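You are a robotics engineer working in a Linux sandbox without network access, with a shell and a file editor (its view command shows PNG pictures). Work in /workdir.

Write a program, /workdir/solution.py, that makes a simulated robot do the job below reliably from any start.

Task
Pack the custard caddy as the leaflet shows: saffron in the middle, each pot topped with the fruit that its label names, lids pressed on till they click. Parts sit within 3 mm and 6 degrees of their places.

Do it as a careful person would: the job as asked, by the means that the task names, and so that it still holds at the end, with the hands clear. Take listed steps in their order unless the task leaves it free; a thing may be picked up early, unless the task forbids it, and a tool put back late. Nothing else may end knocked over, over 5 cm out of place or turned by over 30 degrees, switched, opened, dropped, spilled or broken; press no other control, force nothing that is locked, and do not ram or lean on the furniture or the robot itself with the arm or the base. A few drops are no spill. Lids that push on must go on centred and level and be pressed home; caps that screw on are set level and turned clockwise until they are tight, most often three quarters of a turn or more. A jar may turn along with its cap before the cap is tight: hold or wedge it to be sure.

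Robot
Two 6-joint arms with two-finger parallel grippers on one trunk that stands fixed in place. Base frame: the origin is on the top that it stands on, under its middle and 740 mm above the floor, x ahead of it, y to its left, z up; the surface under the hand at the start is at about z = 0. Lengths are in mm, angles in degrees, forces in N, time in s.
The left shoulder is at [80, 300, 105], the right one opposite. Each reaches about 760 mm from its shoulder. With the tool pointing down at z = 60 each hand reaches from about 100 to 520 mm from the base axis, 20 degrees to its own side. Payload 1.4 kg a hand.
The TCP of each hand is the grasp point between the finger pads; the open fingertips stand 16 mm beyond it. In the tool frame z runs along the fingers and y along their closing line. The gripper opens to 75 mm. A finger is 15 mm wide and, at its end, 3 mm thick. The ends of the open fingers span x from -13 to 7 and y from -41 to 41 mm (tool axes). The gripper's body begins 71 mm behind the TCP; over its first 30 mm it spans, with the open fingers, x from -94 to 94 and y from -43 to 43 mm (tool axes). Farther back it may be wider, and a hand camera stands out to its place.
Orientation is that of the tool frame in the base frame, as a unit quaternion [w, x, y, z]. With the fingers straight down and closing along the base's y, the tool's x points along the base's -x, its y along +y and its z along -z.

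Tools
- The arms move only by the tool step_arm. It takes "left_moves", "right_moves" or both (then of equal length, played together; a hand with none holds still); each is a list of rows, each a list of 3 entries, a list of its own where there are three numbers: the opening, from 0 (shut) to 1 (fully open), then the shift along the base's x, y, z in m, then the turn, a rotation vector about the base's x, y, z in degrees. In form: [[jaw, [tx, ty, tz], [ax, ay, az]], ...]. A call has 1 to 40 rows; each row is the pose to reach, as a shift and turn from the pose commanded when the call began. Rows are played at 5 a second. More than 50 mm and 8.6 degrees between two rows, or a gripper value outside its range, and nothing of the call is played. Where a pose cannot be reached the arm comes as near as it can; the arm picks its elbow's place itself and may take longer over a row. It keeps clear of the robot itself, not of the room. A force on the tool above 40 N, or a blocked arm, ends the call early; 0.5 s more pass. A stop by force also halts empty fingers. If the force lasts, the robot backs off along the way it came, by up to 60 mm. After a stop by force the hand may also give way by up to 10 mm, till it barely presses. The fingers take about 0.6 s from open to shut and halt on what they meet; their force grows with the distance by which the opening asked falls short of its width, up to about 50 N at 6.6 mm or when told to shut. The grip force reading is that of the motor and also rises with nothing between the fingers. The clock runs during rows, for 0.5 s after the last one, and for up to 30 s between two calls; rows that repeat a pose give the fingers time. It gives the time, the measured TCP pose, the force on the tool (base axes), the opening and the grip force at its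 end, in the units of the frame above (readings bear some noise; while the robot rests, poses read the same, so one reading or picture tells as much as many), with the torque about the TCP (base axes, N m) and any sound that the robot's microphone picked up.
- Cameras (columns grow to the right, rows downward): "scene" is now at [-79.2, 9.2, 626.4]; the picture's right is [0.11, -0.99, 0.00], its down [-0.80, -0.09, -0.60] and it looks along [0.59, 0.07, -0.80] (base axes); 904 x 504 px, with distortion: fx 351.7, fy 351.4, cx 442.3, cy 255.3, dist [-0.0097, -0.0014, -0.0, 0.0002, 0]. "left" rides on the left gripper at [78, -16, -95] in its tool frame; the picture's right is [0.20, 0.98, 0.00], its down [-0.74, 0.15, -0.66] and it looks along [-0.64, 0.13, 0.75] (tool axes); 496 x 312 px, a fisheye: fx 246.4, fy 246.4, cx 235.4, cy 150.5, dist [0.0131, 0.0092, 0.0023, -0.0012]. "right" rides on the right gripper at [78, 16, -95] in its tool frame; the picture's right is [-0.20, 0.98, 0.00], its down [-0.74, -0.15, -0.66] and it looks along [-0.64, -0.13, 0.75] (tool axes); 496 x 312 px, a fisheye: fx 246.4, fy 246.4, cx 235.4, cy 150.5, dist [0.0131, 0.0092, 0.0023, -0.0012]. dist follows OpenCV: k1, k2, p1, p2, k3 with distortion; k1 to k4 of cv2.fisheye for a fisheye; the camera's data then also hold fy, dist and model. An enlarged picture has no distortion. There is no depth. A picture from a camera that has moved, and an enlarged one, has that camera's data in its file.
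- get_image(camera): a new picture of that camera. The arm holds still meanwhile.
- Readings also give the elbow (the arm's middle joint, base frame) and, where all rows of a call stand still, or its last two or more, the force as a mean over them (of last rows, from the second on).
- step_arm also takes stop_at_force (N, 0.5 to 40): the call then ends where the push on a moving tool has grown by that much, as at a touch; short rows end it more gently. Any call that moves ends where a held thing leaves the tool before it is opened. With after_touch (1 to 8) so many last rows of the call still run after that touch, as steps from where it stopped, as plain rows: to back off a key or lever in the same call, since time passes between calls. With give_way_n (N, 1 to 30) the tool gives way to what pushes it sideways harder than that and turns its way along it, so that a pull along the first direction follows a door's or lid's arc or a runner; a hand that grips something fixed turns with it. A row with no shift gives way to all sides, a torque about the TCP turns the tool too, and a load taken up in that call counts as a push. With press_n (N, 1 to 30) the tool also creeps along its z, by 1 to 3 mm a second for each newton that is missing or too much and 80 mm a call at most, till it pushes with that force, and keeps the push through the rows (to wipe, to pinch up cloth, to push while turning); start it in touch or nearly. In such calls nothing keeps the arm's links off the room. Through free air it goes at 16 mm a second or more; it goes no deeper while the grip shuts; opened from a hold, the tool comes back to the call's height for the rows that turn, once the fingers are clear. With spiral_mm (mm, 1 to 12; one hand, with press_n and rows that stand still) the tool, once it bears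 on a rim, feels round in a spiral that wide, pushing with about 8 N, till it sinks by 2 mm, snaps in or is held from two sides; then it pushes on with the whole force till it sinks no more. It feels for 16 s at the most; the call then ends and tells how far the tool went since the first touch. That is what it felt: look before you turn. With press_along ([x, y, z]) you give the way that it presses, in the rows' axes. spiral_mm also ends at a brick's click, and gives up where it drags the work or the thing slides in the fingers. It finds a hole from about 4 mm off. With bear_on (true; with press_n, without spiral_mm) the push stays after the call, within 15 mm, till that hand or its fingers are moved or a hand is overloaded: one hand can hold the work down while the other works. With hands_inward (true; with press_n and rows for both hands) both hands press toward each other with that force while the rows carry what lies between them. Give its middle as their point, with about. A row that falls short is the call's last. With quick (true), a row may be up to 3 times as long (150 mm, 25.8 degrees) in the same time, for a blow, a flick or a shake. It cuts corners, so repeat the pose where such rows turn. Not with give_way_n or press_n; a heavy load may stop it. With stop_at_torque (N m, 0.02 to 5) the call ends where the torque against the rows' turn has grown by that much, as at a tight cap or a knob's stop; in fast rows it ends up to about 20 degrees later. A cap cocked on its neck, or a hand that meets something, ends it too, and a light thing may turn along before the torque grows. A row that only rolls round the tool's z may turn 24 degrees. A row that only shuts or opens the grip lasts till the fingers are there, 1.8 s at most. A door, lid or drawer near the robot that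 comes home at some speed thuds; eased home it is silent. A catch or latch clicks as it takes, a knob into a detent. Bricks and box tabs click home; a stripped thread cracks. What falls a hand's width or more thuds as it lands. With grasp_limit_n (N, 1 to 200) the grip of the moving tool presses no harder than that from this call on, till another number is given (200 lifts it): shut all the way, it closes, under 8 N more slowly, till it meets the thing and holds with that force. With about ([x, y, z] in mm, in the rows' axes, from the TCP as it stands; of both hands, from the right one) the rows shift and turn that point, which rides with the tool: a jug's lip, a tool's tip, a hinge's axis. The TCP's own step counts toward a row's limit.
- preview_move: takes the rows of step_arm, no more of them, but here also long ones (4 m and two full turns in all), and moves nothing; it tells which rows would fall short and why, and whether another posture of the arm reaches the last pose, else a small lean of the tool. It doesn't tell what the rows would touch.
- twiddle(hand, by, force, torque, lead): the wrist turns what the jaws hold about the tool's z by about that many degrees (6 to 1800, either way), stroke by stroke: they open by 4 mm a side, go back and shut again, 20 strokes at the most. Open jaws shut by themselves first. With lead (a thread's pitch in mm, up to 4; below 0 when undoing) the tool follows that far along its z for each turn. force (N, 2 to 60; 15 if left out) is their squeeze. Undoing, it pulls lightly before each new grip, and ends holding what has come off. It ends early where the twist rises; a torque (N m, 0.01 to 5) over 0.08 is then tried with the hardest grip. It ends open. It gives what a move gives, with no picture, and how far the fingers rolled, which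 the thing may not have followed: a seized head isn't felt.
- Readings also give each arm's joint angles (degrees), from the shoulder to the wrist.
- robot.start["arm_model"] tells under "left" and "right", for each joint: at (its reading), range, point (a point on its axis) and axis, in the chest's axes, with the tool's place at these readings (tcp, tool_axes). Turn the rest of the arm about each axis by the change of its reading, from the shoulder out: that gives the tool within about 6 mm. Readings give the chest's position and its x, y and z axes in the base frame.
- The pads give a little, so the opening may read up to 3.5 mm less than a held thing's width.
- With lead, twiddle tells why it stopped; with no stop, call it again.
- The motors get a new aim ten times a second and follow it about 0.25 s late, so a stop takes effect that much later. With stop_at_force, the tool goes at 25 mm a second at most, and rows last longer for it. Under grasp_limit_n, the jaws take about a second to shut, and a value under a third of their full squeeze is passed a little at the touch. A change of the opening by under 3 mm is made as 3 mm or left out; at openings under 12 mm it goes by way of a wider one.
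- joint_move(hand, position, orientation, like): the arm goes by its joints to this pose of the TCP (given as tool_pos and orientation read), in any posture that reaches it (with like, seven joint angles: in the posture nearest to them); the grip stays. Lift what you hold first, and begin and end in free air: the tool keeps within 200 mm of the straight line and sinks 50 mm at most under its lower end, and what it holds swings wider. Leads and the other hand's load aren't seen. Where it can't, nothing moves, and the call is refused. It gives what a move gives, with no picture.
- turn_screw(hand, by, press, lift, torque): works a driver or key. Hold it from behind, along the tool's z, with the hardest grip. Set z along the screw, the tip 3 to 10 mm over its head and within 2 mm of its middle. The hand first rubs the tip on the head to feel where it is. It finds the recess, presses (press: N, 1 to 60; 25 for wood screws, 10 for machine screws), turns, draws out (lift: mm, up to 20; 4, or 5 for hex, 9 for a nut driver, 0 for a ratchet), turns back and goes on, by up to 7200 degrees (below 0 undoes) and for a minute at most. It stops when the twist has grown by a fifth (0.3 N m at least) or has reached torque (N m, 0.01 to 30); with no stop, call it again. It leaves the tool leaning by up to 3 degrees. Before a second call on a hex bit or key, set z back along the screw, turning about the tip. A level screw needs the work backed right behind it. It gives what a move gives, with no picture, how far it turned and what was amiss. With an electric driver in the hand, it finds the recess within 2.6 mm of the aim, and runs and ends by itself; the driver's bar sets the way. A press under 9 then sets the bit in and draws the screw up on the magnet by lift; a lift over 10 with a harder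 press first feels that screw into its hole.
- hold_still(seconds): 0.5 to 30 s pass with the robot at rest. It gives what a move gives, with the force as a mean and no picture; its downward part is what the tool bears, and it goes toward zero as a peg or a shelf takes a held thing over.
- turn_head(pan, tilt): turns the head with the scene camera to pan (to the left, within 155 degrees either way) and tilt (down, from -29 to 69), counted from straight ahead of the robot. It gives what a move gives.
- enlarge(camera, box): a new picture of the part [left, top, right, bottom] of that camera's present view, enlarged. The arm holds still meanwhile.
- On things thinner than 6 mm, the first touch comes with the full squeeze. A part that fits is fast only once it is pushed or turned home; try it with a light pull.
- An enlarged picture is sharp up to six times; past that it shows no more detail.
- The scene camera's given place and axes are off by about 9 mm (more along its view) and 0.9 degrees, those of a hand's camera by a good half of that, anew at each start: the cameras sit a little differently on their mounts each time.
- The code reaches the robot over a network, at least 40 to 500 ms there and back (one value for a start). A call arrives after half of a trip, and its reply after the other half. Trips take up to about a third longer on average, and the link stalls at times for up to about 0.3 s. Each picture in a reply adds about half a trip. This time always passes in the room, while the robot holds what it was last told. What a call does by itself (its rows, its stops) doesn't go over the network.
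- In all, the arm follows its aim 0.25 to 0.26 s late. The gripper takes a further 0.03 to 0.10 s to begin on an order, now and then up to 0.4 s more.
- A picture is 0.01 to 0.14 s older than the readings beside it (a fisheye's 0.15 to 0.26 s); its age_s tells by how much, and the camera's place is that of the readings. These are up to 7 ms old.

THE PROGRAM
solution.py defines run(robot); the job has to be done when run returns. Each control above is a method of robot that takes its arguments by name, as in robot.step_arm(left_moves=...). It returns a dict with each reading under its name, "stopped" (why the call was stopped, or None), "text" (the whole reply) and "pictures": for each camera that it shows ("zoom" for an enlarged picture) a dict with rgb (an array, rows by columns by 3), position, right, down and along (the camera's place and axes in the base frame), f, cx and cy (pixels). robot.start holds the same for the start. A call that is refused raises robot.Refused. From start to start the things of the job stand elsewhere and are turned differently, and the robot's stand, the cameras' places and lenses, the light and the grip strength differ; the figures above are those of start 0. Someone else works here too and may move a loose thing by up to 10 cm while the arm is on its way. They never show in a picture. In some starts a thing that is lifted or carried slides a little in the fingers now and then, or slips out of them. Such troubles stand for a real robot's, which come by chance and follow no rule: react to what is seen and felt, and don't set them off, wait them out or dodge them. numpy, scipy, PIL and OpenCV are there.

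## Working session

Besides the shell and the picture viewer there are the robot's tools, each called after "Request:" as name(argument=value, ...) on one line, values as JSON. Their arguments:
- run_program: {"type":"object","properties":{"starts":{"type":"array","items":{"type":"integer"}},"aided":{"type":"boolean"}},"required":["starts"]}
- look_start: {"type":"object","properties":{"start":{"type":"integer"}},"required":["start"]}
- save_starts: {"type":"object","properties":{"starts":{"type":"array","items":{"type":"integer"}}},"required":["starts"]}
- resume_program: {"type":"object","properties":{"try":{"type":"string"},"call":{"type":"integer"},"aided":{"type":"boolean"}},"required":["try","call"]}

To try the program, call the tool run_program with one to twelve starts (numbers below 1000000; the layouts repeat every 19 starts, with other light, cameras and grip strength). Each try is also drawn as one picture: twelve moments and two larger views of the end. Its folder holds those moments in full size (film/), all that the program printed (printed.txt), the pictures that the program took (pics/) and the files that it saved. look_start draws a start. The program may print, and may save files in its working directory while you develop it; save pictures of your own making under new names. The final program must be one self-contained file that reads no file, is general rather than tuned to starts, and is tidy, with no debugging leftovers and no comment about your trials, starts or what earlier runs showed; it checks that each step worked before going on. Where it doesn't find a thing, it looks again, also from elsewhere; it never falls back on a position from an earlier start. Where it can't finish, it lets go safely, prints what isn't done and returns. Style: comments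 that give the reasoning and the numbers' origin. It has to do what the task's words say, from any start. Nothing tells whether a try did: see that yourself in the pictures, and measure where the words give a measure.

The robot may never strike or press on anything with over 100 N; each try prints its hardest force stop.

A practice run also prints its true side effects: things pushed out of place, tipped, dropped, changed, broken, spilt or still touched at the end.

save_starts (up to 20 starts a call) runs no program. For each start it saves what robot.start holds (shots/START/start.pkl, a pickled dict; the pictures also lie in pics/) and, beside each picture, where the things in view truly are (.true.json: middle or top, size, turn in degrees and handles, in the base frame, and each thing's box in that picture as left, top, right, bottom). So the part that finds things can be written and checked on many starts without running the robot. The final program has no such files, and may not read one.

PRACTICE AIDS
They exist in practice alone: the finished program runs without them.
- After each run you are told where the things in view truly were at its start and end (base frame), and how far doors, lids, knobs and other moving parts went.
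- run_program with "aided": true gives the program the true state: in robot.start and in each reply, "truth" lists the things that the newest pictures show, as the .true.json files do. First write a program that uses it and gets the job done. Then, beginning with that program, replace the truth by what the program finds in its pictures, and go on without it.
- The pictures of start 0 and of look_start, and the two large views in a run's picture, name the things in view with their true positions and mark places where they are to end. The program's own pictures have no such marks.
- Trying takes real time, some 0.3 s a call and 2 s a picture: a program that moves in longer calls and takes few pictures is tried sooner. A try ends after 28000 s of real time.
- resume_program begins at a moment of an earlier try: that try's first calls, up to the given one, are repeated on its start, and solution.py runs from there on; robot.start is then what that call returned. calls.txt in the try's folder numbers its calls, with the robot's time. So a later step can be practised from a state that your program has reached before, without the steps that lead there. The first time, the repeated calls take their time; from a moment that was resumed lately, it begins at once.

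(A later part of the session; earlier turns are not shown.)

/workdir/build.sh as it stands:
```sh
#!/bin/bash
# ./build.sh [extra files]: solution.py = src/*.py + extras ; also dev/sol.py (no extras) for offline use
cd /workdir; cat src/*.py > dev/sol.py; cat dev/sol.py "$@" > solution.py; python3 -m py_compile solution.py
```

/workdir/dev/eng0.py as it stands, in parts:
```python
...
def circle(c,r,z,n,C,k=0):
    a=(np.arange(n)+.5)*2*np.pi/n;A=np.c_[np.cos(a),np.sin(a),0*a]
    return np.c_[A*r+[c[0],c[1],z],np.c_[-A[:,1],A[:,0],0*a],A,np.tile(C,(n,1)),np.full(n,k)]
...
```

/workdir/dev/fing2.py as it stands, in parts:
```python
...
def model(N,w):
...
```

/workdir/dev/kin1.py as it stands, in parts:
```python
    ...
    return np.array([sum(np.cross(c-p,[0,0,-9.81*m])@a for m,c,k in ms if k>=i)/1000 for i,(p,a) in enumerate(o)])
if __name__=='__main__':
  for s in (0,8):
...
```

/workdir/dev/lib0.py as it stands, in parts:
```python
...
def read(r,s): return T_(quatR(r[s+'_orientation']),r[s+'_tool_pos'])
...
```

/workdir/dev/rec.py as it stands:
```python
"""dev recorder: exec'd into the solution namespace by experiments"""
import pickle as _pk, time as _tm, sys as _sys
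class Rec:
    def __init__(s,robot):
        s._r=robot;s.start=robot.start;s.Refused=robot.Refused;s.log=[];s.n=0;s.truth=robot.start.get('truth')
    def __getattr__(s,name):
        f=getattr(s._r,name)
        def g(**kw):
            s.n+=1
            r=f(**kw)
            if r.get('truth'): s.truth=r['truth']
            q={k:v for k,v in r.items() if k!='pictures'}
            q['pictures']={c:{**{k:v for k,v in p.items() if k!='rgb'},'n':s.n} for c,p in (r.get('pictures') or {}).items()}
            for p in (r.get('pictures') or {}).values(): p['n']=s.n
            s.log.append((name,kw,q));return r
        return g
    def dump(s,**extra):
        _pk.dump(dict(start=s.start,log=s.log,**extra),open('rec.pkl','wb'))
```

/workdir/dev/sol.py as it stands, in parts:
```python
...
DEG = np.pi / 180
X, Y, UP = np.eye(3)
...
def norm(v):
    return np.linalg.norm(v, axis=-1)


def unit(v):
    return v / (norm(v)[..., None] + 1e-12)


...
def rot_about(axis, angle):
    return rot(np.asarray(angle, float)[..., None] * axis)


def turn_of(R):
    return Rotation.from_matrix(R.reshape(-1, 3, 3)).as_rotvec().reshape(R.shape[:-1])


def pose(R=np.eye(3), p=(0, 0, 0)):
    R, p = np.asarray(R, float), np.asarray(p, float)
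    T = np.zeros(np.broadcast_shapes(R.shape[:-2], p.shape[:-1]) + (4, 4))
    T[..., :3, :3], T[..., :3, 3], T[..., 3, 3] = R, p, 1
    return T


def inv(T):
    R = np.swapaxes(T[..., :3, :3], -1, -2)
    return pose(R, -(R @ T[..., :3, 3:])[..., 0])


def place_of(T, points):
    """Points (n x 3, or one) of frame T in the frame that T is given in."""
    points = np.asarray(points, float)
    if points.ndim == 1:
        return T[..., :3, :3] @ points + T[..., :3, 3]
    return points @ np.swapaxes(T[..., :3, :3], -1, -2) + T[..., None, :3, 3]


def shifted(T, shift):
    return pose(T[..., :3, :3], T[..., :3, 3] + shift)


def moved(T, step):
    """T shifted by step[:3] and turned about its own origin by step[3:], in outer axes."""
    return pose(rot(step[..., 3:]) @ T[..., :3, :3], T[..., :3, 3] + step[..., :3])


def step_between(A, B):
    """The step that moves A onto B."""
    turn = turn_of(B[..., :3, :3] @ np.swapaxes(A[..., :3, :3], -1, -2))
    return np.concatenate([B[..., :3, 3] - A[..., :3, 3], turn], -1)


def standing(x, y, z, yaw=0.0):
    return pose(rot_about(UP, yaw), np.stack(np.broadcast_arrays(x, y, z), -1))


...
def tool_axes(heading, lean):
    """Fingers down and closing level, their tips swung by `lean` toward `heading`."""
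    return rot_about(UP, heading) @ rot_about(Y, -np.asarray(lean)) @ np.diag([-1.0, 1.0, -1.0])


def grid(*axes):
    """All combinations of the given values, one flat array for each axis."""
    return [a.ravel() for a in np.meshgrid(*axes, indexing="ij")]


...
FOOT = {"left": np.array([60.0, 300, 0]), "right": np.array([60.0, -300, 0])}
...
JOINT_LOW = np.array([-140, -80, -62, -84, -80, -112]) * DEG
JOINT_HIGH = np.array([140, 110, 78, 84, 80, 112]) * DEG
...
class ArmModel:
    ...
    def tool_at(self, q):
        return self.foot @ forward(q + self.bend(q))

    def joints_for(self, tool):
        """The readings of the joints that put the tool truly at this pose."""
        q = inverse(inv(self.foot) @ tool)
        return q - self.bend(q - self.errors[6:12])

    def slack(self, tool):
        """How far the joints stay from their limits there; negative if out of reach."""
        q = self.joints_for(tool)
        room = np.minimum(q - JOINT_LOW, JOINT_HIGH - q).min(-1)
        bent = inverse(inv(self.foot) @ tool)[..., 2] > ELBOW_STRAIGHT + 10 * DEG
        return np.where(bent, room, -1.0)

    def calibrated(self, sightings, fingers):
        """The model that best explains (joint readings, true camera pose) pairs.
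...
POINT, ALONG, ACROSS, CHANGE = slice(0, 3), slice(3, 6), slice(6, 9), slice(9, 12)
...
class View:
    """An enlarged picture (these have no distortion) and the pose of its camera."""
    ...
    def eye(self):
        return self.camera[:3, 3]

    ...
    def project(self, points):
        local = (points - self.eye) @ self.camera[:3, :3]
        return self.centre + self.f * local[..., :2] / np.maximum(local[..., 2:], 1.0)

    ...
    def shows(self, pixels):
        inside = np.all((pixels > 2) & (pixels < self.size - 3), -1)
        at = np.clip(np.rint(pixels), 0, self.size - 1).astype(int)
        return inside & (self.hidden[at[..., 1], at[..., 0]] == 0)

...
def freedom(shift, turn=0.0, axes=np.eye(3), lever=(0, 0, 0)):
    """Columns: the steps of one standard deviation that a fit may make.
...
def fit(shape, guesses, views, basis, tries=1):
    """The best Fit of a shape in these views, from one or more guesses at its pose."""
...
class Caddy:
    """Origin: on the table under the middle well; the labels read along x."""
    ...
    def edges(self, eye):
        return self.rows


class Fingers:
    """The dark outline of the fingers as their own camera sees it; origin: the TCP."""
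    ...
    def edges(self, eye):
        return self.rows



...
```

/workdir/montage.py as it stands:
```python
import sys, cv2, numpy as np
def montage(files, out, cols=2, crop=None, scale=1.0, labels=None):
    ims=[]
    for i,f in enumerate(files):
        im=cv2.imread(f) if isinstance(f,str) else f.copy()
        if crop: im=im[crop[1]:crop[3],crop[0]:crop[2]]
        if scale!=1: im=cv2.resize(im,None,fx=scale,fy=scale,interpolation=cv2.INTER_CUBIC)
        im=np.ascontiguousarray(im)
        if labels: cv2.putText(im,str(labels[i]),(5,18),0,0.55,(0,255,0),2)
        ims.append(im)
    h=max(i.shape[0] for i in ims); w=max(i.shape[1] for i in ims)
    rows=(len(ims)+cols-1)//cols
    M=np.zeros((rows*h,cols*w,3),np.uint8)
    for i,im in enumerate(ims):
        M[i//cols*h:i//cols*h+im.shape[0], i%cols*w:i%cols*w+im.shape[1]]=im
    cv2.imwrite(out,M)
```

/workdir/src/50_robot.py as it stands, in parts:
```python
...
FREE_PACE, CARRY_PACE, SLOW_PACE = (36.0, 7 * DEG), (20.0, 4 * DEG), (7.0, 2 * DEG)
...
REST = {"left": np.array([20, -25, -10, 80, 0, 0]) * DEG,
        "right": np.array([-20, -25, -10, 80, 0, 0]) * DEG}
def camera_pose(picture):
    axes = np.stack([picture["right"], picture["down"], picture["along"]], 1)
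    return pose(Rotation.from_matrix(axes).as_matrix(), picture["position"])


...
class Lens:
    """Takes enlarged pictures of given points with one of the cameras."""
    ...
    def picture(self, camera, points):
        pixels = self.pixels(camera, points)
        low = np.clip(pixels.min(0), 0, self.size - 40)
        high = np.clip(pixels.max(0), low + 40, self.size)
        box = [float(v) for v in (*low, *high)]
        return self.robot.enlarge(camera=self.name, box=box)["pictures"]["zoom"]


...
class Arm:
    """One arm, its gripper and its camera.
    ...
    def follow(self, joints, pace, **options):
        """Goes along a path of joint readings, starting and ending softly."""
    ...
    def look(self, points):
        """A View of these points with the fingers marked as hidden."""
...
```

```bash
cd /workdir && cat > src/35_solids.py <<'E'


# ---------------------------------------------------------------------------
# Solids, for keeping clear of things and for knowing what hides what.
# ---------------------------------------------------------------------------

def ring(radius, z, count=24):
    angle = np.arange(count) * 2 * np.pi / count
    return np.stack([radius * np.cos(angle), radius * np.sin(angle), z + 0 * angle], 1)


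def block(low, high, spacing):
    """Points all over the surface of a box."""
    axes = [np.linspace(a, b, 1 + int(np.ceil((b - a) / spacing))) for a, b in zip(low, high)]
    points = np.stack(grid(*axes), 1)
    return points[np.any((points == low) | (points == high), 1)]


class Prism:
    """An upright box, or with `rounded` a cylinder, between two corners."""

    def __init__(self, low, high, rounded=False):
        low, high = np.array(low, float), np.array(high, float)
        self.middle, self.half = (low + high) / 2, (high - low) / 2
        self.radius = self.half[:2].min() if rounded else 0.0
        self.core = self.half[:2] - self.radius
        corners = np.stack(grid([-1, 1], [-1, 1], [-1, 1]), 1) * np.r_[self.core, self.half[2]]
        self.cloud = np.unique((self.middle + corners[:, None] + ring(self.radius, 0, 16)).reshape(-1, 3), axis=0)

    def distance(self, points):
        """Signed distance from the surface, negative inside."""
        offset = abs(points - self.middle)
        flat = offset[..., :2] - self.core
        side = norm(np.maximum(flat, 0)) + np.minimum(flat.max(-1), 0) - self.radius
        end = offset[..., 2] - self.half[2]
        return np.hypot(np.maximum(side, 0), np.maximum(end, 0)) + np.minimum(np.maximum(side, end), 0)


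def cylinder(radius, low, high):
    return Prism((-radius, -radius, low), (radius, radius, high), rounded=True)


# A finger's sections as measured in the hand's pictures: z, back x, front x, thickness.
FINGER = np.array([[16.5, -7, 6, 3], [3, -18, 6.5, 5], [-12, -31, 7, 7.5], [-35, -52, 8, 17], [-60, -70, 11, 28]])
# The gripper's body lies behind the fingers; the wrist's motors follow it up to 270 mm from the TCP.
BODY = np.vstack([block((-94, -45, -180), (12, 45, -71), 28), block((-84, -40, -270), (-4, 40, -215), 45)])
CAMERA_CASE = block((-15, -15, -28), (15, 15, 4), 16)


def finger_points(opening):
    points = []
    for z in (16.5, 10, 3, -4, -12, -23, -35, -48, -60):
        back, front, thickness = (np.interp(-z, -FINGER[:, 0], column) for column in FINGER[:, 1:].T)
        x, y, side = grid(np.linspace(back, front, 2 + int((front - back) / 12)), [0, thickness], [-1, 1])
        points.append(np.stack([x, side * (opening / 2 + y), z + 0 * x], 1))
    return np.vstack(points)


def hand_points(opening, mount):
    return np.vstack([finger_points(opening), BODY, place_of(mount, CAMERA_CASE)])
E
cat > src/60_room.py <<'E'


# ---------------------------------------------------------------------------
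# What is known to stand on the table, and ways through it.
# ---------------------------------------------------------------------------

TRAVEL_MARGIN = 16.0


class Thing:
    def __init__(self, shape, T):
        self.shape, self.pose = shape, T

    @property
    def middle(self):
        return place_of(self.pose, self.shape.solid.middle)

    @property
    def cloud(self):
        return place_of(self.pose, self.shape.solid.cloud)


def clearance(tools, points, things):
    """For each tool pose, the least distance of its points from the table and the things."""
    world = place_of(tools, points)
    least = world[..., 2].min(-1)
    for thing in things:
        # Only points within 40 mm of a thing's bounds are worth measuring; more is ample anyway.
        cloud = thing.cloud
        near = np.all((world > cloud.min(0) - 40) & (world < cloud.max(0) + 40), -1)
        distance = np.full(near.shape, 40.0)
        distance[near] = thing.shape.solid.distance(place_of(inv(thing.pose), world[near]))
        least = np.minimum(least, distance.min(-1))
    return least


def way_between(model, start, goal, points, things):
    """The lowest path of joint readings that keeps a margin, and the margin that it keeps."""
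    ends = model.tool_at(np.array([start, goal]))
    wanted = min(TRAVEL_MARGIN, clearance(ends, points, things).min() - 1)
    best = None
    for rise in (None, 0, 15, 30, 50, 75, 110, 150):
        stations = [start, goal]
        if rise is not None:
            heights = ends[:, 2, 3]
            raised = shifted(ends, UP * (heights.max() + rise - heights)[:, None])
            stations[1:1] = np.clip(model.joints_for(raised), JOINT_LOW, JOINT_HIGH)
        path = np.vstack([np.linspace(a, b, 2 + int(abs(b - a).max() / (2 * DEG)))[1:]
                          for a, b in zip(stations, stations[1:])])
        margin = clearance(model.tool_at(path), points, things).min()
        if best is None or margin > best[1]:
            best = path, margin
        if margin >= wanted:
            break
    return best


def outlooks(model, point, distances):
    """Tool poses within reach from which the hand's camera faces a point."""
    azimuth = np.arctan2(*(point - model.foot[:3, 3])[1::-1])
    heading, lean, roll, distance = grid(np.arange(-90, 91, 22.5) * DEG + azimuth, np.arange(-30, 41, 14) * DEG,
                                         np.array([-24, 0, 24]) * DEG, distances)
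    tools = pose(tool_axes(heading, lean) @ rot_about(X, roll))
    cameras = tools @ model.mount
    tools[:, :3, 3] = point - distance[:, None] * cameras[:, :3, 2] - cameras[:, :3, 3]
    return tools[model.slack(tools) > 2 * DEG]
E
cat > tmp/e3.py <<'E'

exec(open('/workdir/dev/rec.py').read())
class Sh:
    def __init__(s,solid): s.solid=solid
def truth_things(tr):
    out={}
    for i,t in enumerate(tr):
        h=np.array(t['size'])/2
        out[t['name']+str(i)]=Thing(Sh(Prism(-h,h)),standing(*t['centre'],t['yaw']*DEG))
    return out
def run(robot):
    R=Rec(robot);out={}
    try: work(R,out)
    finally: R.dump(out=out)
def work(R,out):
    arms={s:Arm(R,s) for s in ('left','right')}
    for s,a in arms.items(): a.follow(np.linspace(a.q,REST[s],30)[1:],FREE_PACE)
    R.turn_head(pan=0,tilt=56)
    lens=Lens(R,'scene');r=R.get_image(camera='scene');cam=camera_pose(r['pictures']['scene']);tr=R.truth
    things=truth_things(tr)
    things={k:t for k,t in things.items() if 'leaflet' not in k}
    things['leaf']=Thing(Sh(Prism((0,-330,0),(200,330,290))),standing(540,0,0))
    for y0 in (-600,-220,180):
        lens.picture(cam,np.array([[x,y,z] for x in (120,560) for y in (y0,y0+420) for z in (0,60)]))
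    c=[t for t in tr if t['name']=='custard caddy'][0]
    C=standing(*c['centre'][:2],0,c['yaw']*DEG)@pose(p=(0,2.5,0));out['C']=C
    corners=place_of(C,block((-110,-115,29),(110,110,29.1),300))
    v=View(lens.picture(cam,corners),cam)
    f=fit(Caddy(),C,[v],freedom(10,1,lever=v.eye-C[:3,3]),tries=4);f=fit(Caddy(),f.pose,[v],freedom(3,1));print('scene',f.score,step_between(C,f.pose).round(3))
    scene=C@inv(f.pose)@cam;out['scene']=scene
    obst=list(things.values())
    for s,a in arms.items():
        v=a.look(place_of(a.tool,finger_points(75)[:60]));v=View({'rgb':v.rgb,'f':v.f,'cx':v.centre[0],'cy':v.centre[1]},np.eye(4))
        T=inv(a.model.mount);ff=fit(Fingers(a.opening),T,[v],freedom(6,.5,lever=-T[:3,3]),tries=4);print(s,'fingers',ff.score,inv(ff.pose)[:3,3].round(1))
        S=[];mid=place_of(C,(0,0,29))
        for k in range(9):
            O=outlooks(a.model,mid,[240,320]);pts=hand_points(75,a.model.mount)
            O=O[(clearance(O,pts,obst)>39)&(O[:,2,3]>130)];Q=a.model.joints_for(O)
            if S: j=np.argmax(np.min([norm((Q-x[0])*[2,1.5,1.5,1,1,.5]) for x in S],0))
            else: j=np.argmax(a.model.slack(O))
            path,mg=way_between(a.model,a.q,Q[j],pts,obst);a.follow(path,FREE_PACE)
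            err=(a.q-Q[j])/DEG
            v=a.look(corners);wide=k<2
            f=fit(Caddy(),C,[v],freedom(8 if wide else 3,3 if wide else .8,lever=v.eye-C[:3,3]),tries=3 if wide else 1)
            true=C@inv(f.pose)@v.camera;p=step_between(v.camera,true)
            print(len(O),(Q[j]/DEG).round(),err.round(1),'%.2f %.2f pred %.1f %.2f'%(f.score,f.shown,norm(p[:3]),norm(p[3:])/DEG))
            if f.score>.4: S.append((a.q,true));a.model=a.model.calibrated(S,ff if ff.score>.5 else None)
        out[s]=(a.model.given_mount,a.model.errors,S)
        want=['tin','banana','pot'] if s=='left' else ['straw','grape','apple','dome']
        for w in want:
            cand=[(k,t) for k,t in things.items() if w in k and 'board' not in k]
            if not cand: continue
            k,t=min(cand,key=lambda kt:norm(kt[1].middle-FOOT[s]-[250,0,0]));D=[]
            for i in range(8):
                O=outlooks(a.model,t.middle,[165,190]);pts=hand_points(75,a.model.mount)
                O=O[clearance(O,pts,obst)>18]
                if not len(O): break
                d=unit((O@a.model.mount)[:,:3,3]-t.middle)
                j=np.argmax(np.min([norm(d-x) for x in D],0)) if D else np.argmax(d[:,2]);D.append(d[j])
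                path,mg=way_between(a.model,a.q,a.model.joints_for(O[j]),pts,obst);a.follow(path,FREE_PACE)
                v=a.look(t.middle+block([-1]*3,[1]*3,2)*(max(t.shape.solid.half)+6)*.9)
                out.setdefault('views',[]).append((w,s,R.n,a.q.copy(),v.camera,v.f,v.centre,v.hidden,t.pose))
        path,mg=way_between(a.model,a.q,REST[s],pts,obst);a.follow(path,FREE_PACE)
E
./build.sh tmp/e3.py
```

```text
(no output)
```

Request:
run_program(starts=[11], aided=true)

```text
start 11: the program ran to its end; ended at 405 s after 179 calls; force stops 0; side effects: none; picture: runs/011_start11/film.png
truly, at the start (base frame, mm): custard caddy middle [367.0, 0.0, 15.0], turned -90.0 degrees; saffron tin middle [458.0, 384.0, 30.0], turned -99.0 degrees; custard pot middle [535.0, 261.0, 27.0], turned 66.0 degrees; custard pot middle [312.0, 290.0, 37.0], turned -174.0 degrees; custard pot middle [227.0, 160.0, 32.0], turned -63.0 degrees; custard pot middle [418.0, 271.0, 37.0], turned 90.0 degrees; ripe strawberry middle [225.0, -89.0, 14.0], turned 18.0 degrees; seedless grape middle [468.0, -125.0, 11.0], turned 169.0 degrees; apple piece middle [431.0, -427.0, 11.0], turned 94.0 degrees; banana slice middle [218.0, 271.0, 8.0], turned 165.0 degrees; dome lid middle [318.0, -271.0, 32.0], turned 90.0 degrees; dome lid middle [517.0, -346.0, 26.0], turned -54.0 degrees; dome lid middle [395.0, -314.0, 32.0], turned 81.0 degrees; dome lid middle [238.0, -424.0, 26.0], turned 61.0 degrees; pot board middle [368.0, 275.0, 5.0], turned -90.0 degrees; lid board middle [368.0, -275.0, 5.0], turned -90.0 degrees
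truly, at the end (base frame, mm): custard caddy middle [367.0, 0.0, 15.0], turned -90.0 degrees; saffron tin middle [458.0, 384.0, 30.0], turned -99.0 degrees; custard pot middle [535.0, 261.0, 27.0], turned 66.0 degrees; custard pot middle [312.0, 290.0, 37.0], turned -174.0 degrees; custard pot middle [227.0, 160.0, 32.0], turned -63.0 degrees; custard pot middle [418.0, 271.0, 37.0], turned 90.0 degrees; ripe strawberry middle [225.0, -89.0, 14.0], turned 18.0 degrees; seedless grape middle [468.0, -125.0, 11.0], turned 169.0 degrees; apple piece middle [431.0, -427.0, 11.0], turned 94.0 degrees; banana slice middle [218.0, 271.0, 8.0], turned 165.0 degrees; dome lid middle [318.0, -271.0, 32.0], turned 90.0 degrees; dome lid middle [517.0, -346.0, 26.0], turned -54.0 degrees; dome lid middle [395.0, -314.0, 32.0], turned 81.0 degrees; dome lid middle [238.0, -424.0, 26.0], turned 61.0 degrees; pot board middle [368.0, 275.0, 5.0], turned -90.0 degrees; lid board middle [368.0, -275.0, 5.0], turned -90.0 degrees
scene 0.9341860586563795 [ 9.040e+00 -8.467e+00  1.460e-01 -4.000e-03 -2.000e-03 -1.200e-02]
left fingers 0.9227728226250204 [  85.8  -18.1 -104.4]
28 [-50. -10.  23.  51.  -6. -50.] [-0.1  0.2  0.2  0.4  0.  -0.5] 0.88 0.93 pred 12.6 3.27
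26 [-27.  22. -18.  82. -11.  86.] [ 0.3  0.4 -0.8  0.5 -0.4  0.4] 0.82 0.90 pred 5.6 0.56
26 [-66.  15.  -5.  78.  39.  55.] [ 0.4  0.  -0.2 -0.3 -0.3  0.5] 0.90 0.85 pred 2.7 0.42
26 [-32.  -2.  16.  50.  -2. 105.] [-0.  -0.3  0.6 -0.9 -0.2 -0.3] 0.83 0.84 pred 0.5 0.19
26 [ -68.   12.    0.   56.   20. -104.] [ 0.1  0.4 -0.7  1.   0.1 -0.1] 0.87 0.82 pred 1.2 0.13
26 [-32.   9.  -0.  59. -32. -86.] [-0.1  0.2 -0.5  0.9  0.  -0.1] 0.90 0.83 pred 0.5 0.15
26 [-26.   8.   5.  72. -25.  24.] [0.3 0.  0.1 0.4 0.  0.3] 0.89 0.81 pred 0.5 0.20
26 [-59.  -2.  15.  54.  34.  92.] [ 0.1  0.   0.4 -0.8  0.3 -0. ] 0.87 0.84 pred 0.8 0.09
26 [-59.   7.   2.  69.   8. -33.] [ 0.1  0.5 -0.3  0.2  0.1  0.2] 0.88 0.82 pred 0.5 0.07
right fingers 0.9109907593986929 [ 75.8  18.6 -96.4]
30 [ 50. -10.  23.  51.   6.  50.] [-0.2  0.9 -0.1 -0.2  0.1 -0.3] 0.83 0.92 pred 7.5 2.86
32 [ 65.  14.  -6.  80. -36. -54.] [ 0.7  0.6 -0.1 -0.  -0.3  0.9] 0.88 0.87 pred 3.8 1.19
32 [ 28.  28. -11.  70.  40.  57.] [-0.2  1.1 -0.8 -0.3  0.5 -1. ] 0.92 0.81 pred 3.8 0.44
32 [  29.   -3.   15.   52.    7. -106.] [ 0.2  0.6 -1.1  0.9 -0.5  0.3] 0.86 0.85 pred 2.2 0.45
32 [ 69.  12.  -1.  58. -18. 107.] [-0.3 -0.   0.3 -0.2  0.5 -0.6] 0.87 0.79 pred 0.5 0.18
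32 [ 59.   7.  19.  42. -31. -89.] [-0.2  0.1 -0.1  0.2 -0.  -0.4] 0.83 0.76 pred 0.6 0.22
32 [ 24.   6.   6.  74.  29. -24.] [-0.3  0.1 -1.   0.6 -0.1 -0.6] 0.87 0.88 pred 0.6 0.29
32 [30. 12. 12. 45. 35. 86.] [-0.2 -0.1  0.7 -0.1 -0.   0. ] 0.92 0.79 pred 1.3 0.27
32 [59.  5.  3. 69. -5. 35.] [ 0.  -0.2 -0.9  0.9  0.1  0.3] 0.86 0.88 pred 0.4 0.13
```

```bash
cd /workdir && cat > dev/d.py <<'E'
import os;os.environ['OMP_NUM_THREADS']=os.environ['OPENBLAS_NUM_THREADS']='1'
import sys,pickle,glob,time,json
sys.path[:0]=['/workdir/dev','/workdir']
from sol import *
from montage import montage
np.set_printoptions(suppress=True,linewidth=170,precision=3)
def rundir(n,s=None): return sorted(glob.glob(f'/workdir/runs/{n:03d}_start{"*" if s is None else s}'))[0]
def rec(n,s=None): return pickle.load(open(rundir(n,s)+'/rec.pkl','rb'))
def rgb(d,n,name='zoom'): return cv2.imread(f'{d}/pics/{n:03d}_{name}.png')[...,::-1].copy()
def mkview(d,n,camera,f,centre,hidden=None):
    v=View({'rgb':rgb(d,n),'f':f,'cx':centre[0],'cy':centre[1]},camera)
    if hidden is not None: v.hidden=hidden.copy()
    return v
def draw(v,shape=None,T=None,scale=1,col=(0,255,0),im=None,gain=1):
    if im is None:
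        im=cv2.resize(np.clip(v.rgb[...,::-1]*float(gain),0,255).astype(np.uint8),None,fx=scale,fy=scale,interpolation=cv2.INTER_AREA if scale<1 else cv2.INTER_CUBIC)
    if shape is not None:
        rows=shape.edges(place_of(inv(T),v.eye));P=v.project(place_of(T,rows[:,:3]));ok=v.shows(P)
        for p,o in zip((P+.5)*scale-.5,ok):
            if abs(p).max()<5000: cv2.circle(im,(int(p[0]*8),int(p[1]*8)),8,col if o else (255,0,0),-1,cv2.LINE_AA,3)
    return im
E
python3 - <<'E'
import sys;sys.path.insert(0,'/workdir/dev')
from d import *
r=rec(11);d=rundir(11);V=r['out']['views']
print([(v[0],v[2]) for v in V][::8])
montage([rgb(d,v[2])[...,::-1] for v in V if v[0] in('tin','banana','straw','grape','apple')],'tmp/m0.png',8,scale=.48)
E
```

```text
[('tin', 30), ('banana', 50), ('pot', 66), ('straw', 106), ('grape', 124), ('apple', 142), ('dome', 161)][ WARN:0@0.512] global loadsave.cpp:275 findDecoder imread_('/workdir/runs/011_start11/pics/030_zoom.png'): can't open/read file: check file path/integrity
Traceback (most recent call last):
  File "<stdin>", line 5, in <module>
  File "/workdir/dev/d.py", line 9, in rgb
    def rgb(d,n,name='zoom'): return cv2.imread(f'{d}/pics/{n:03d}_{name}.png')[...,::-1].copy()
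                                     ~~~~~~~~~~~~~~~~~~~~~~~~~~~~~~~~~~~~~~~~~~^^^^^^^^^^
TypeError: 'NoneType' object is not subscriptable
```

View /workdir/tmp/m0.png

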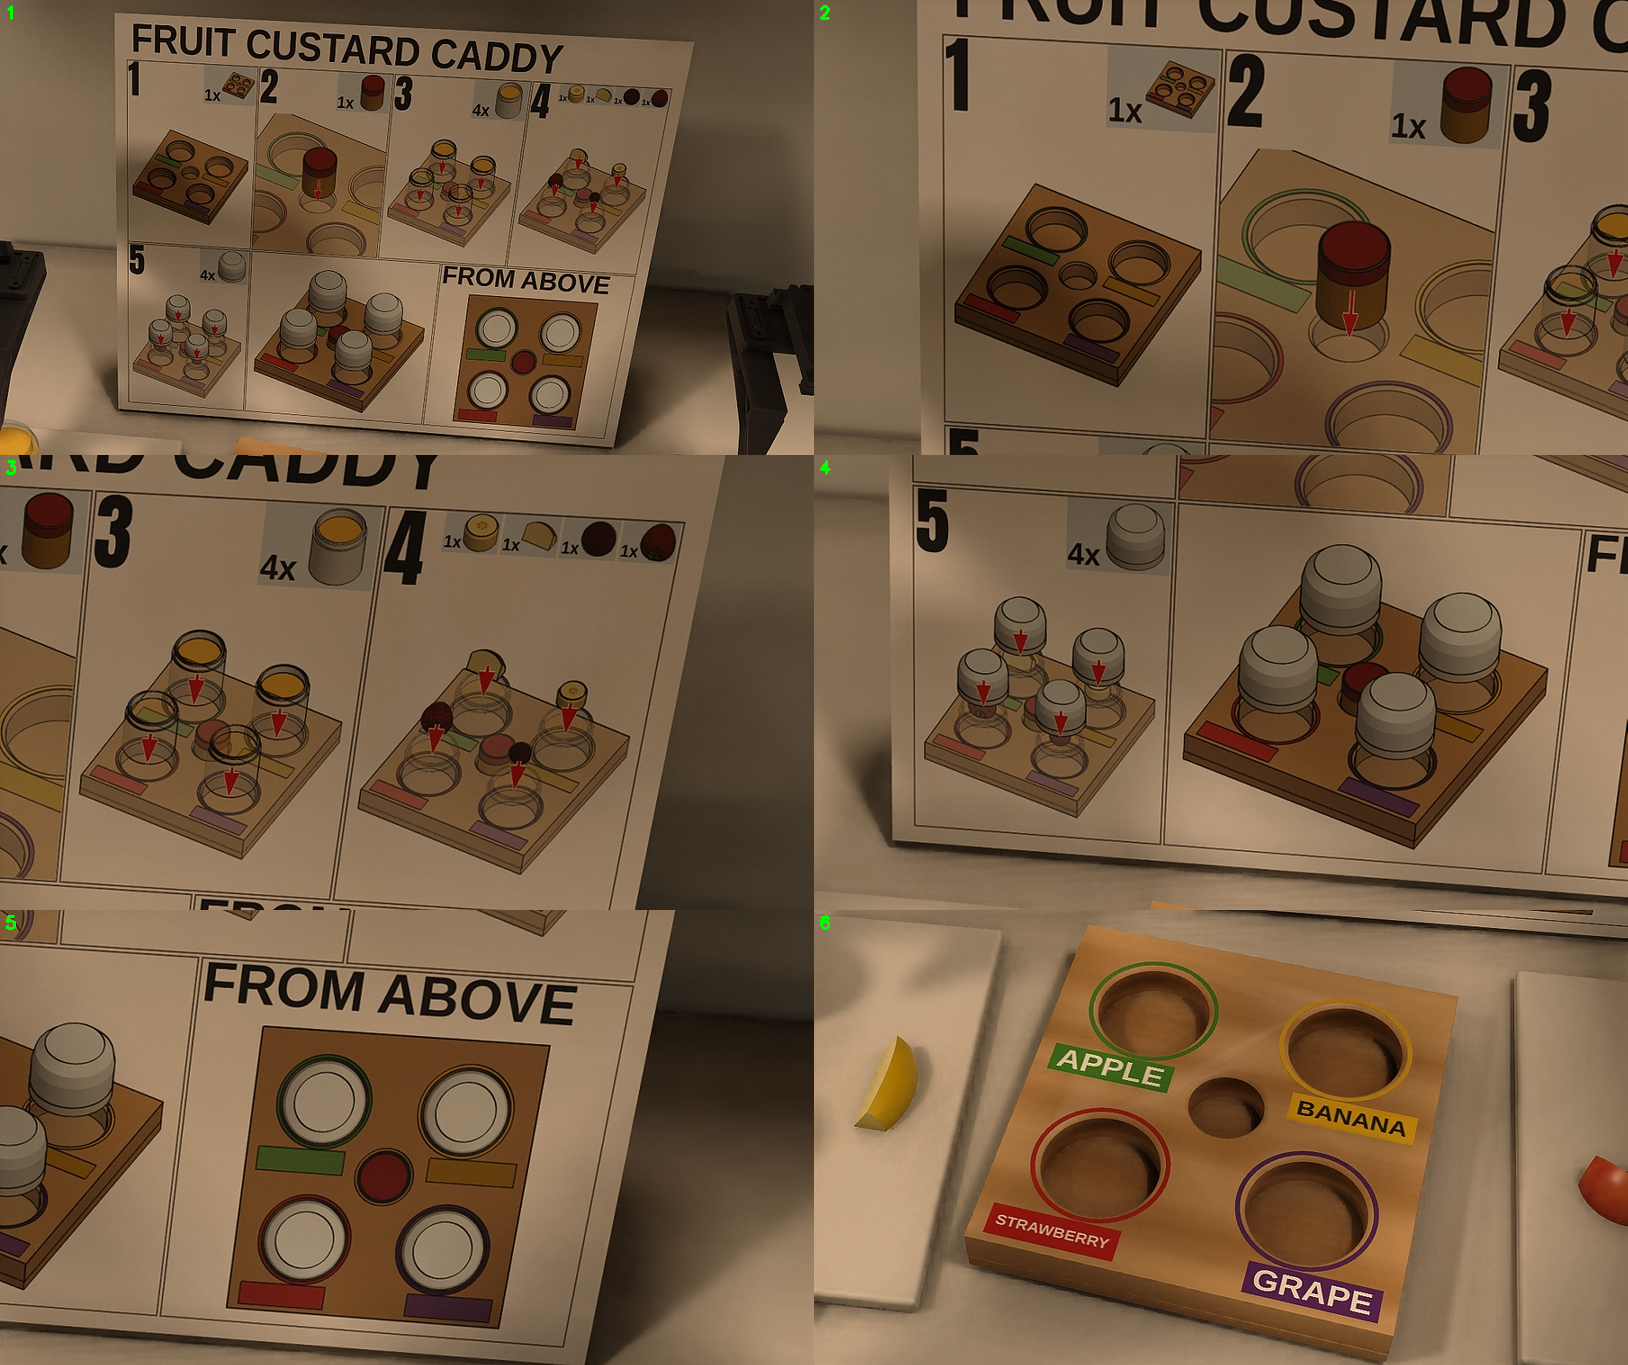

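```bash
cd /workdir && ls runs/011_start11/pics | grep png | tr '\n' ' '; sed -n 25,34p runs/011_start11/calls.txt
```

```text
000_left.png 000_right.png 000_scene.png 005_scene.png 006_zoom.png 007_zoom.png 008_zoom.png 009_zoom.png 010_zoom.png 013_zoom.png 016_zoom.png 018_zoom.png 021_zoom.png 025_zoom.png 028_zoom.png 031_zoom.png 034_zoom.png 037_zoom.png 040_zoom.png 044_zoom.png 048_zoom.png 051_zoom.png 053_zoom.png 058_zoom.png 060_zoom.png 063_zoom.png 067_zoom.png 069_zoom.png 072_zoom.png 074_zoom.png 076_zoom.png 079_zoom.png 081_zoom.png 083_zoom.png 086_zoom.png 088_zoom.png 091_zoom.png 093_zoom.png 095_zoom.png 097_zoom.png 100_zoom.png 102_zoom.png 104_zoom.png 107_zoom.png 109_zoom.png 113_zoom.png 117_zoom.png 120_zoom.png 124_zoom.png 126_zoom.png 129_zoom.png 131_zoom.png 133_zoom.png 136_zoom.png 138_zoom.png 141_zoom.png 144_zoom.png 146_zoom.png 149_zoom.png 152_zoom.png 154_zoom.png 158_zoom.png 160_zoom.png 162_zoom.png 165_zoom.png 167_zoom.png 169_zoom.png 171_zoom.png 175_zoom.png 178_zoom.png 181_zoom.png 184_zoom.png 186_zoom.png 189_zoom.png 192_zoom.png 194_zoom.png 196_zoom.png 199_zoom.png 202_zoom.png 204_zoom.png 206_zoom.png 209_zoom.png 213_zoom.png 215_zoom.png 25 52.8 s step_arm
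26 53.2 s enlarge
27 58.5 s step_arm
28 59.0 s enlarge
29 64.5 s step_arm
30 65.0 s enlarge
31 70.5 s step_arm
32 72.8 s step_arm
33 73.3 s enlarge
34 78.8 s step_arm
```

```bash
cd /workdir && python3 - <<'E'
s=open('dev/d.py').read()
s=s.replace("def rgb(d,n,name='zoom'): return cv2.imread(f'{d}/pics/{n:03d}_{name}.png')[...,::-1].copy()",
"""import functools
@functools.lru_cache(None)
def picmap(d):
    log=pickle.load(open(d+'/rec.pkl','rb'))['log'];ns=[p['n'] for l in log for p in l[2]['pictures'].values()]
    fs=[f for f in sorted(glob.glob(d+'/pics/*.png'),key=lambda f:int(f.split('/')[-1].split('_')[0])) if '/000_' not in f]
    if len(fs)!=len(ns): print('picmap',len(fs),len(ns));fs=fs[-len(ns):]
    return dict(zip(ns,fs))
def rgb(d,n): return cv2.imread(picmap(d)[n])[...,::-1].copy()""")
open('dev/d.py','w').write(s)
E
python3 - <<'E'
import sys;sys.path.insert(0,'/workdir/dev')
from d import *
r=rec(11);d=rundir(11);V=r['out']['views']
montage([rgb(d,v[2])[...,::-1] for v in V if v[0] in('tin','banana','straw','grape','apple')],'tmp/m0.png',8,scale=.48)
E
```

```text
(no output)
```

View /workdir/tmp/m0.png

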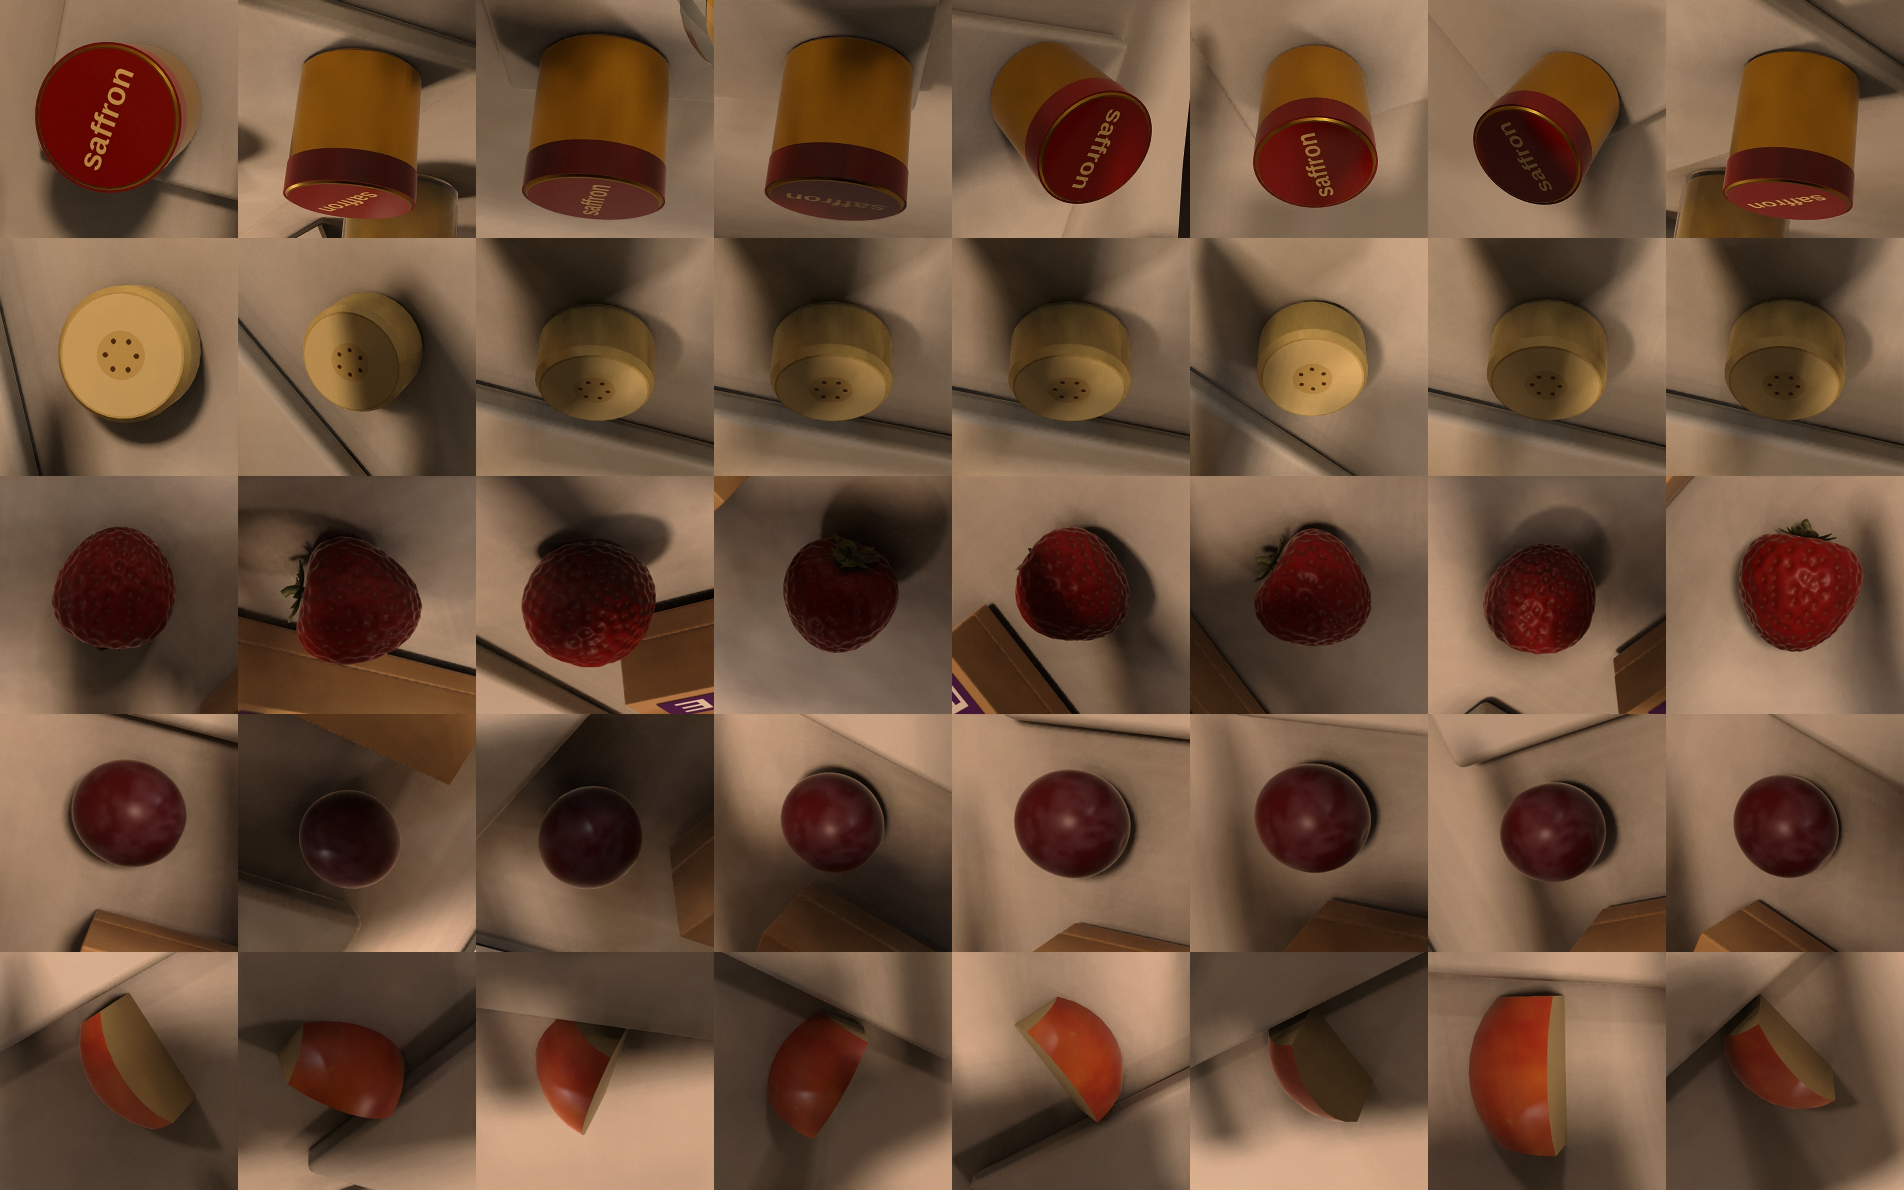

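```bash
cd /workdir
cat > dev/sh1.py <<'E'
from d import *
from scipy.optimize import minimize
from scipy.ndimage import map_coordinates
r=rec(11);d=rundir(11);V=r['out']['views']
def views(w): 
    L=[v for v in V if v[0]==w];return [mkview(d,v[2],v[4],v[5],v[6],v[7]) for v in L],L[0][8]
def strength(shape,T,vs,pitch=2.5,per=False):
    tot=[]
    for v in vs:
        rows=shape.edges(place_of(inv(T),v.eye));P=place_of(T,rows[:,POINT]);px=v.project(P);ok=v.shows(px)
        al=unit(v.project(P+.05*rows[:,ALONG]@T[:3,:3].T)-px);ac=v.project(P+.05*rows[:,ACROSS]@T[:3,:3].T)-px
        n=al@np.array([[0,1.],[-1,0]]);n*=np.sign((n*ac).sum(1))[:,None];L=v.log(.7*pitch)
        def at(p): return np.stack([map_coordinates(L[...,c],[p[:,1],p[:,0]],order=1,mode='nearest') for c in range(3)],1)
        j=at(px+pitch*n)-at(px-pitch*n);ch=rows[:,CHANGE];free=np.isnan(ch[:,1]);ch=np.nan_to_num(ch)
        like=(j*unit(ch)).sum(1);un=np.sqrt(np.maximum(norm(j)**2-like**2,0));s=np.where(free,norm(j),like-.6*un)/(.5*norm(ch))
        tot.append((rows,j,ok) if per else (np.tanh(.6*s)*ok).mean())
    return tot if per else np.mean(tot)
def tune(make,p0,T,vs,dof=(0,1,2),pitches=(8,4,2.2),sc=None):
    p=np.array(p0,float);n=len(p);sc=np.ones(n) if sc is None else np.array(sc,float)
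    for pitch in pitches:
        def TT(z):
            s=np.zeros(6);s[list(dof)]=z[n:];s[3:]*=3*DEG;return moved(T,s)
        res=minimize(lambda z:-strength(make(p+z[:n]*sc),TT(z),vs,pitch),np.zeros(n+len(dof)),method='L-BFGS-B',options=dict(eps=.02,maxiter=25),bounds=[(-pitch/3,pitch/3)]*(n+len(dof)))
        p=p+res.x[:n]*sc;T=TT(res.x);print(pitch,round(-res.fun,3),p.round(2),T[:3,3].round(1),(turn_of(T[:3,:3])/DEG).round(1))
        # per-view aim correction
        for v in vs:
            c0=v.centre.copy()
            def g(z): v.centre=c0+z;return -strength(make(p),T,[v],pitch)
            z=minimize(g,np.zeros(2),method='L-BFGS-B',options=dict(eps=.1,maxiter=8),bounds=[(-pitch,pitch)]*2).x;v.centre=c0+z
    return p,T
def hull_of(w,test,half=24,step=.5):
    vs,T=views(w);g=np.arange(-half,half+.01,step);P=np.stack(grid(g,g,g),1);cnt=np.zeros(len(P))
    for v in vs:
        m=test(v.log(2)).astype(np.uint8);m=cv2.morphologyEx(m,cv2.MORPH_OPEN,np.ones((9,9),np.uint8));n,lab=cv2.connectedComponents(m);m=(lab==lab[248,248]).astype(np.uint8)
        h=cv2.convexHull(cv2.findNonZero(m));cv2.fillConvexPoly(m,h,1)
        px=np.clip(np.rint(v.project(place_of(T,P))),0,495).astype(int);cnt+=m[px[:,1],px[:,0]]
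    return P[cnt>=len(vs)]
if __name__=='__main__':
    P=hull_of('straw',lambda L:L[...,0]-L[...,1]>.55)
    print(P.min(0),P.max(0),P.mean(0))
    for ax in (0,1):
      for x in np.arange(-16,17,4):
        S=P[P[:,ax]==x]
        if len(S): print(ax,x,S.min(0),S.max(0))
    for w in ('tin','banana','straw','grape','apple'):
        vs,T=views(w);print(w,T[:3,3],[ (v.log(6)[248,248]-np.median(v.log(6)[[10,485]].reshape(-1,3),0)).round(2).tolist() for v in vs[:5]])
E
cd dev && python3 sh1.py
```

```text
[-15.5 -14.5 -16. ] [13.5 15.  17.5] [-1.287 -0.867  1.121]
0 -12 [-12. -13. -10.] [-12.   9.  14.]
0 -8 [ -8.  -14.5 -13. ] [-8. 13. 17.]
0 -4 [ -4.  -14.5 -15. ] [-4.  15.  16.5]
0 0 [  0. -14. -16.] [ 0.  14.5 15.5]
0 4 [  4.  -12.5 -16. ] [ 4.  12.5 14. ]
0 8 [  8.  -10.5 -15.5] [ 8.  10.  12.5]
0 12 [ 12.   -7.5 -14. ] [12.   3.5  8.5]
1 -12 [-13.5 -12.   -7. ] [  5.5 -12.   11.5]
1 -8 [-14.5  -8.  -11. ] [11.5 -8.  14. ]
1 -4 [-15.   -4.  -14.5] [13.5 -4.  16. ]
1 0 [-15.   0. -15.] [13.  0. 17.]
1 4 [-14.   4. -12.] [11.5  4.  15. ]
1 8 [-12.5   8.   -8.5] [ 9.5  8.  13. ]
1 12 [-9.5 12.  -5. ] [ 5.  12.   9.5]
tin [458. 384.  30.] [[-0.30000001192092896, -1.4800000190734863, -1.690000057220459], [0.11999999731779099, -0.10999999940395355, -1.2300000190734863], [-0.33000001311302185, -0.6600000262260437, -1.8799999952316284], [-0.009999999776482582, -0.3199999928474426, -1.5299999713897705], [-0.7699999809265137, -2.259999990463257, -2.2300000190734863]]
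banana [218. 271.   8.] [[0.07000000029802322, -0.029999999329447746, -0.44999998807907104], [-0.7400000095367432, -0.8899999856948853, -1.3200000524520874], [-0.15000000596046448, -0.2199999988079071, -0.550000011920929], [-0.09000000357627869, -0.1599999964237213, -0.5199999809265137], [-0.09000000357627869, -0.1599999964237213, -0.5099999904632568]]
straw [225. -89.  14.] [[-0.7599999904632568, -1.7999999523162842, -1.7699999809265137], [-0.550000011920929, -1.2899999618530273, -1.1200000047683716], [-1.1699999570846558, -1.7100000381469727, -1.7200000286102295], [-1.0700000524520874, -1.9800000190734863, -1.940000057220459], [-0.9399999976158142, -2.0899999141693115, -2.0299999713897705]]
grape [ 468. -125.   11.] [[-0.6600000262260437, -1.2599999904632568, -1.0800000429153442], [-1.1399999856948853, -1.6100000143051147, -1.3300000429153442], [-0.8399999737739563, -1.1399999856948853, -0.8899999856948853], [-0.2800000011920929, -0.5299999713897705, -0.4099999964237213], [-0.49000000953674316, -0.949999988079071, -0.7799999713897705]]
apple [ 431. -427.   11.] [[-0.17000000178813934, -0.44999998807907104, -0.7799999713897705], [-0.2199999988079071, -0.9300000071525574, -1.2899999618530273], [-0.5899999737739563, -1.350000023841858, -1.649999976158142], [-0.3400000035762787, -1.1100000143051147, -1.399999976158142], [0.05000000074505806, -0.6100000143051147, -1.2100000381469727]]
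```

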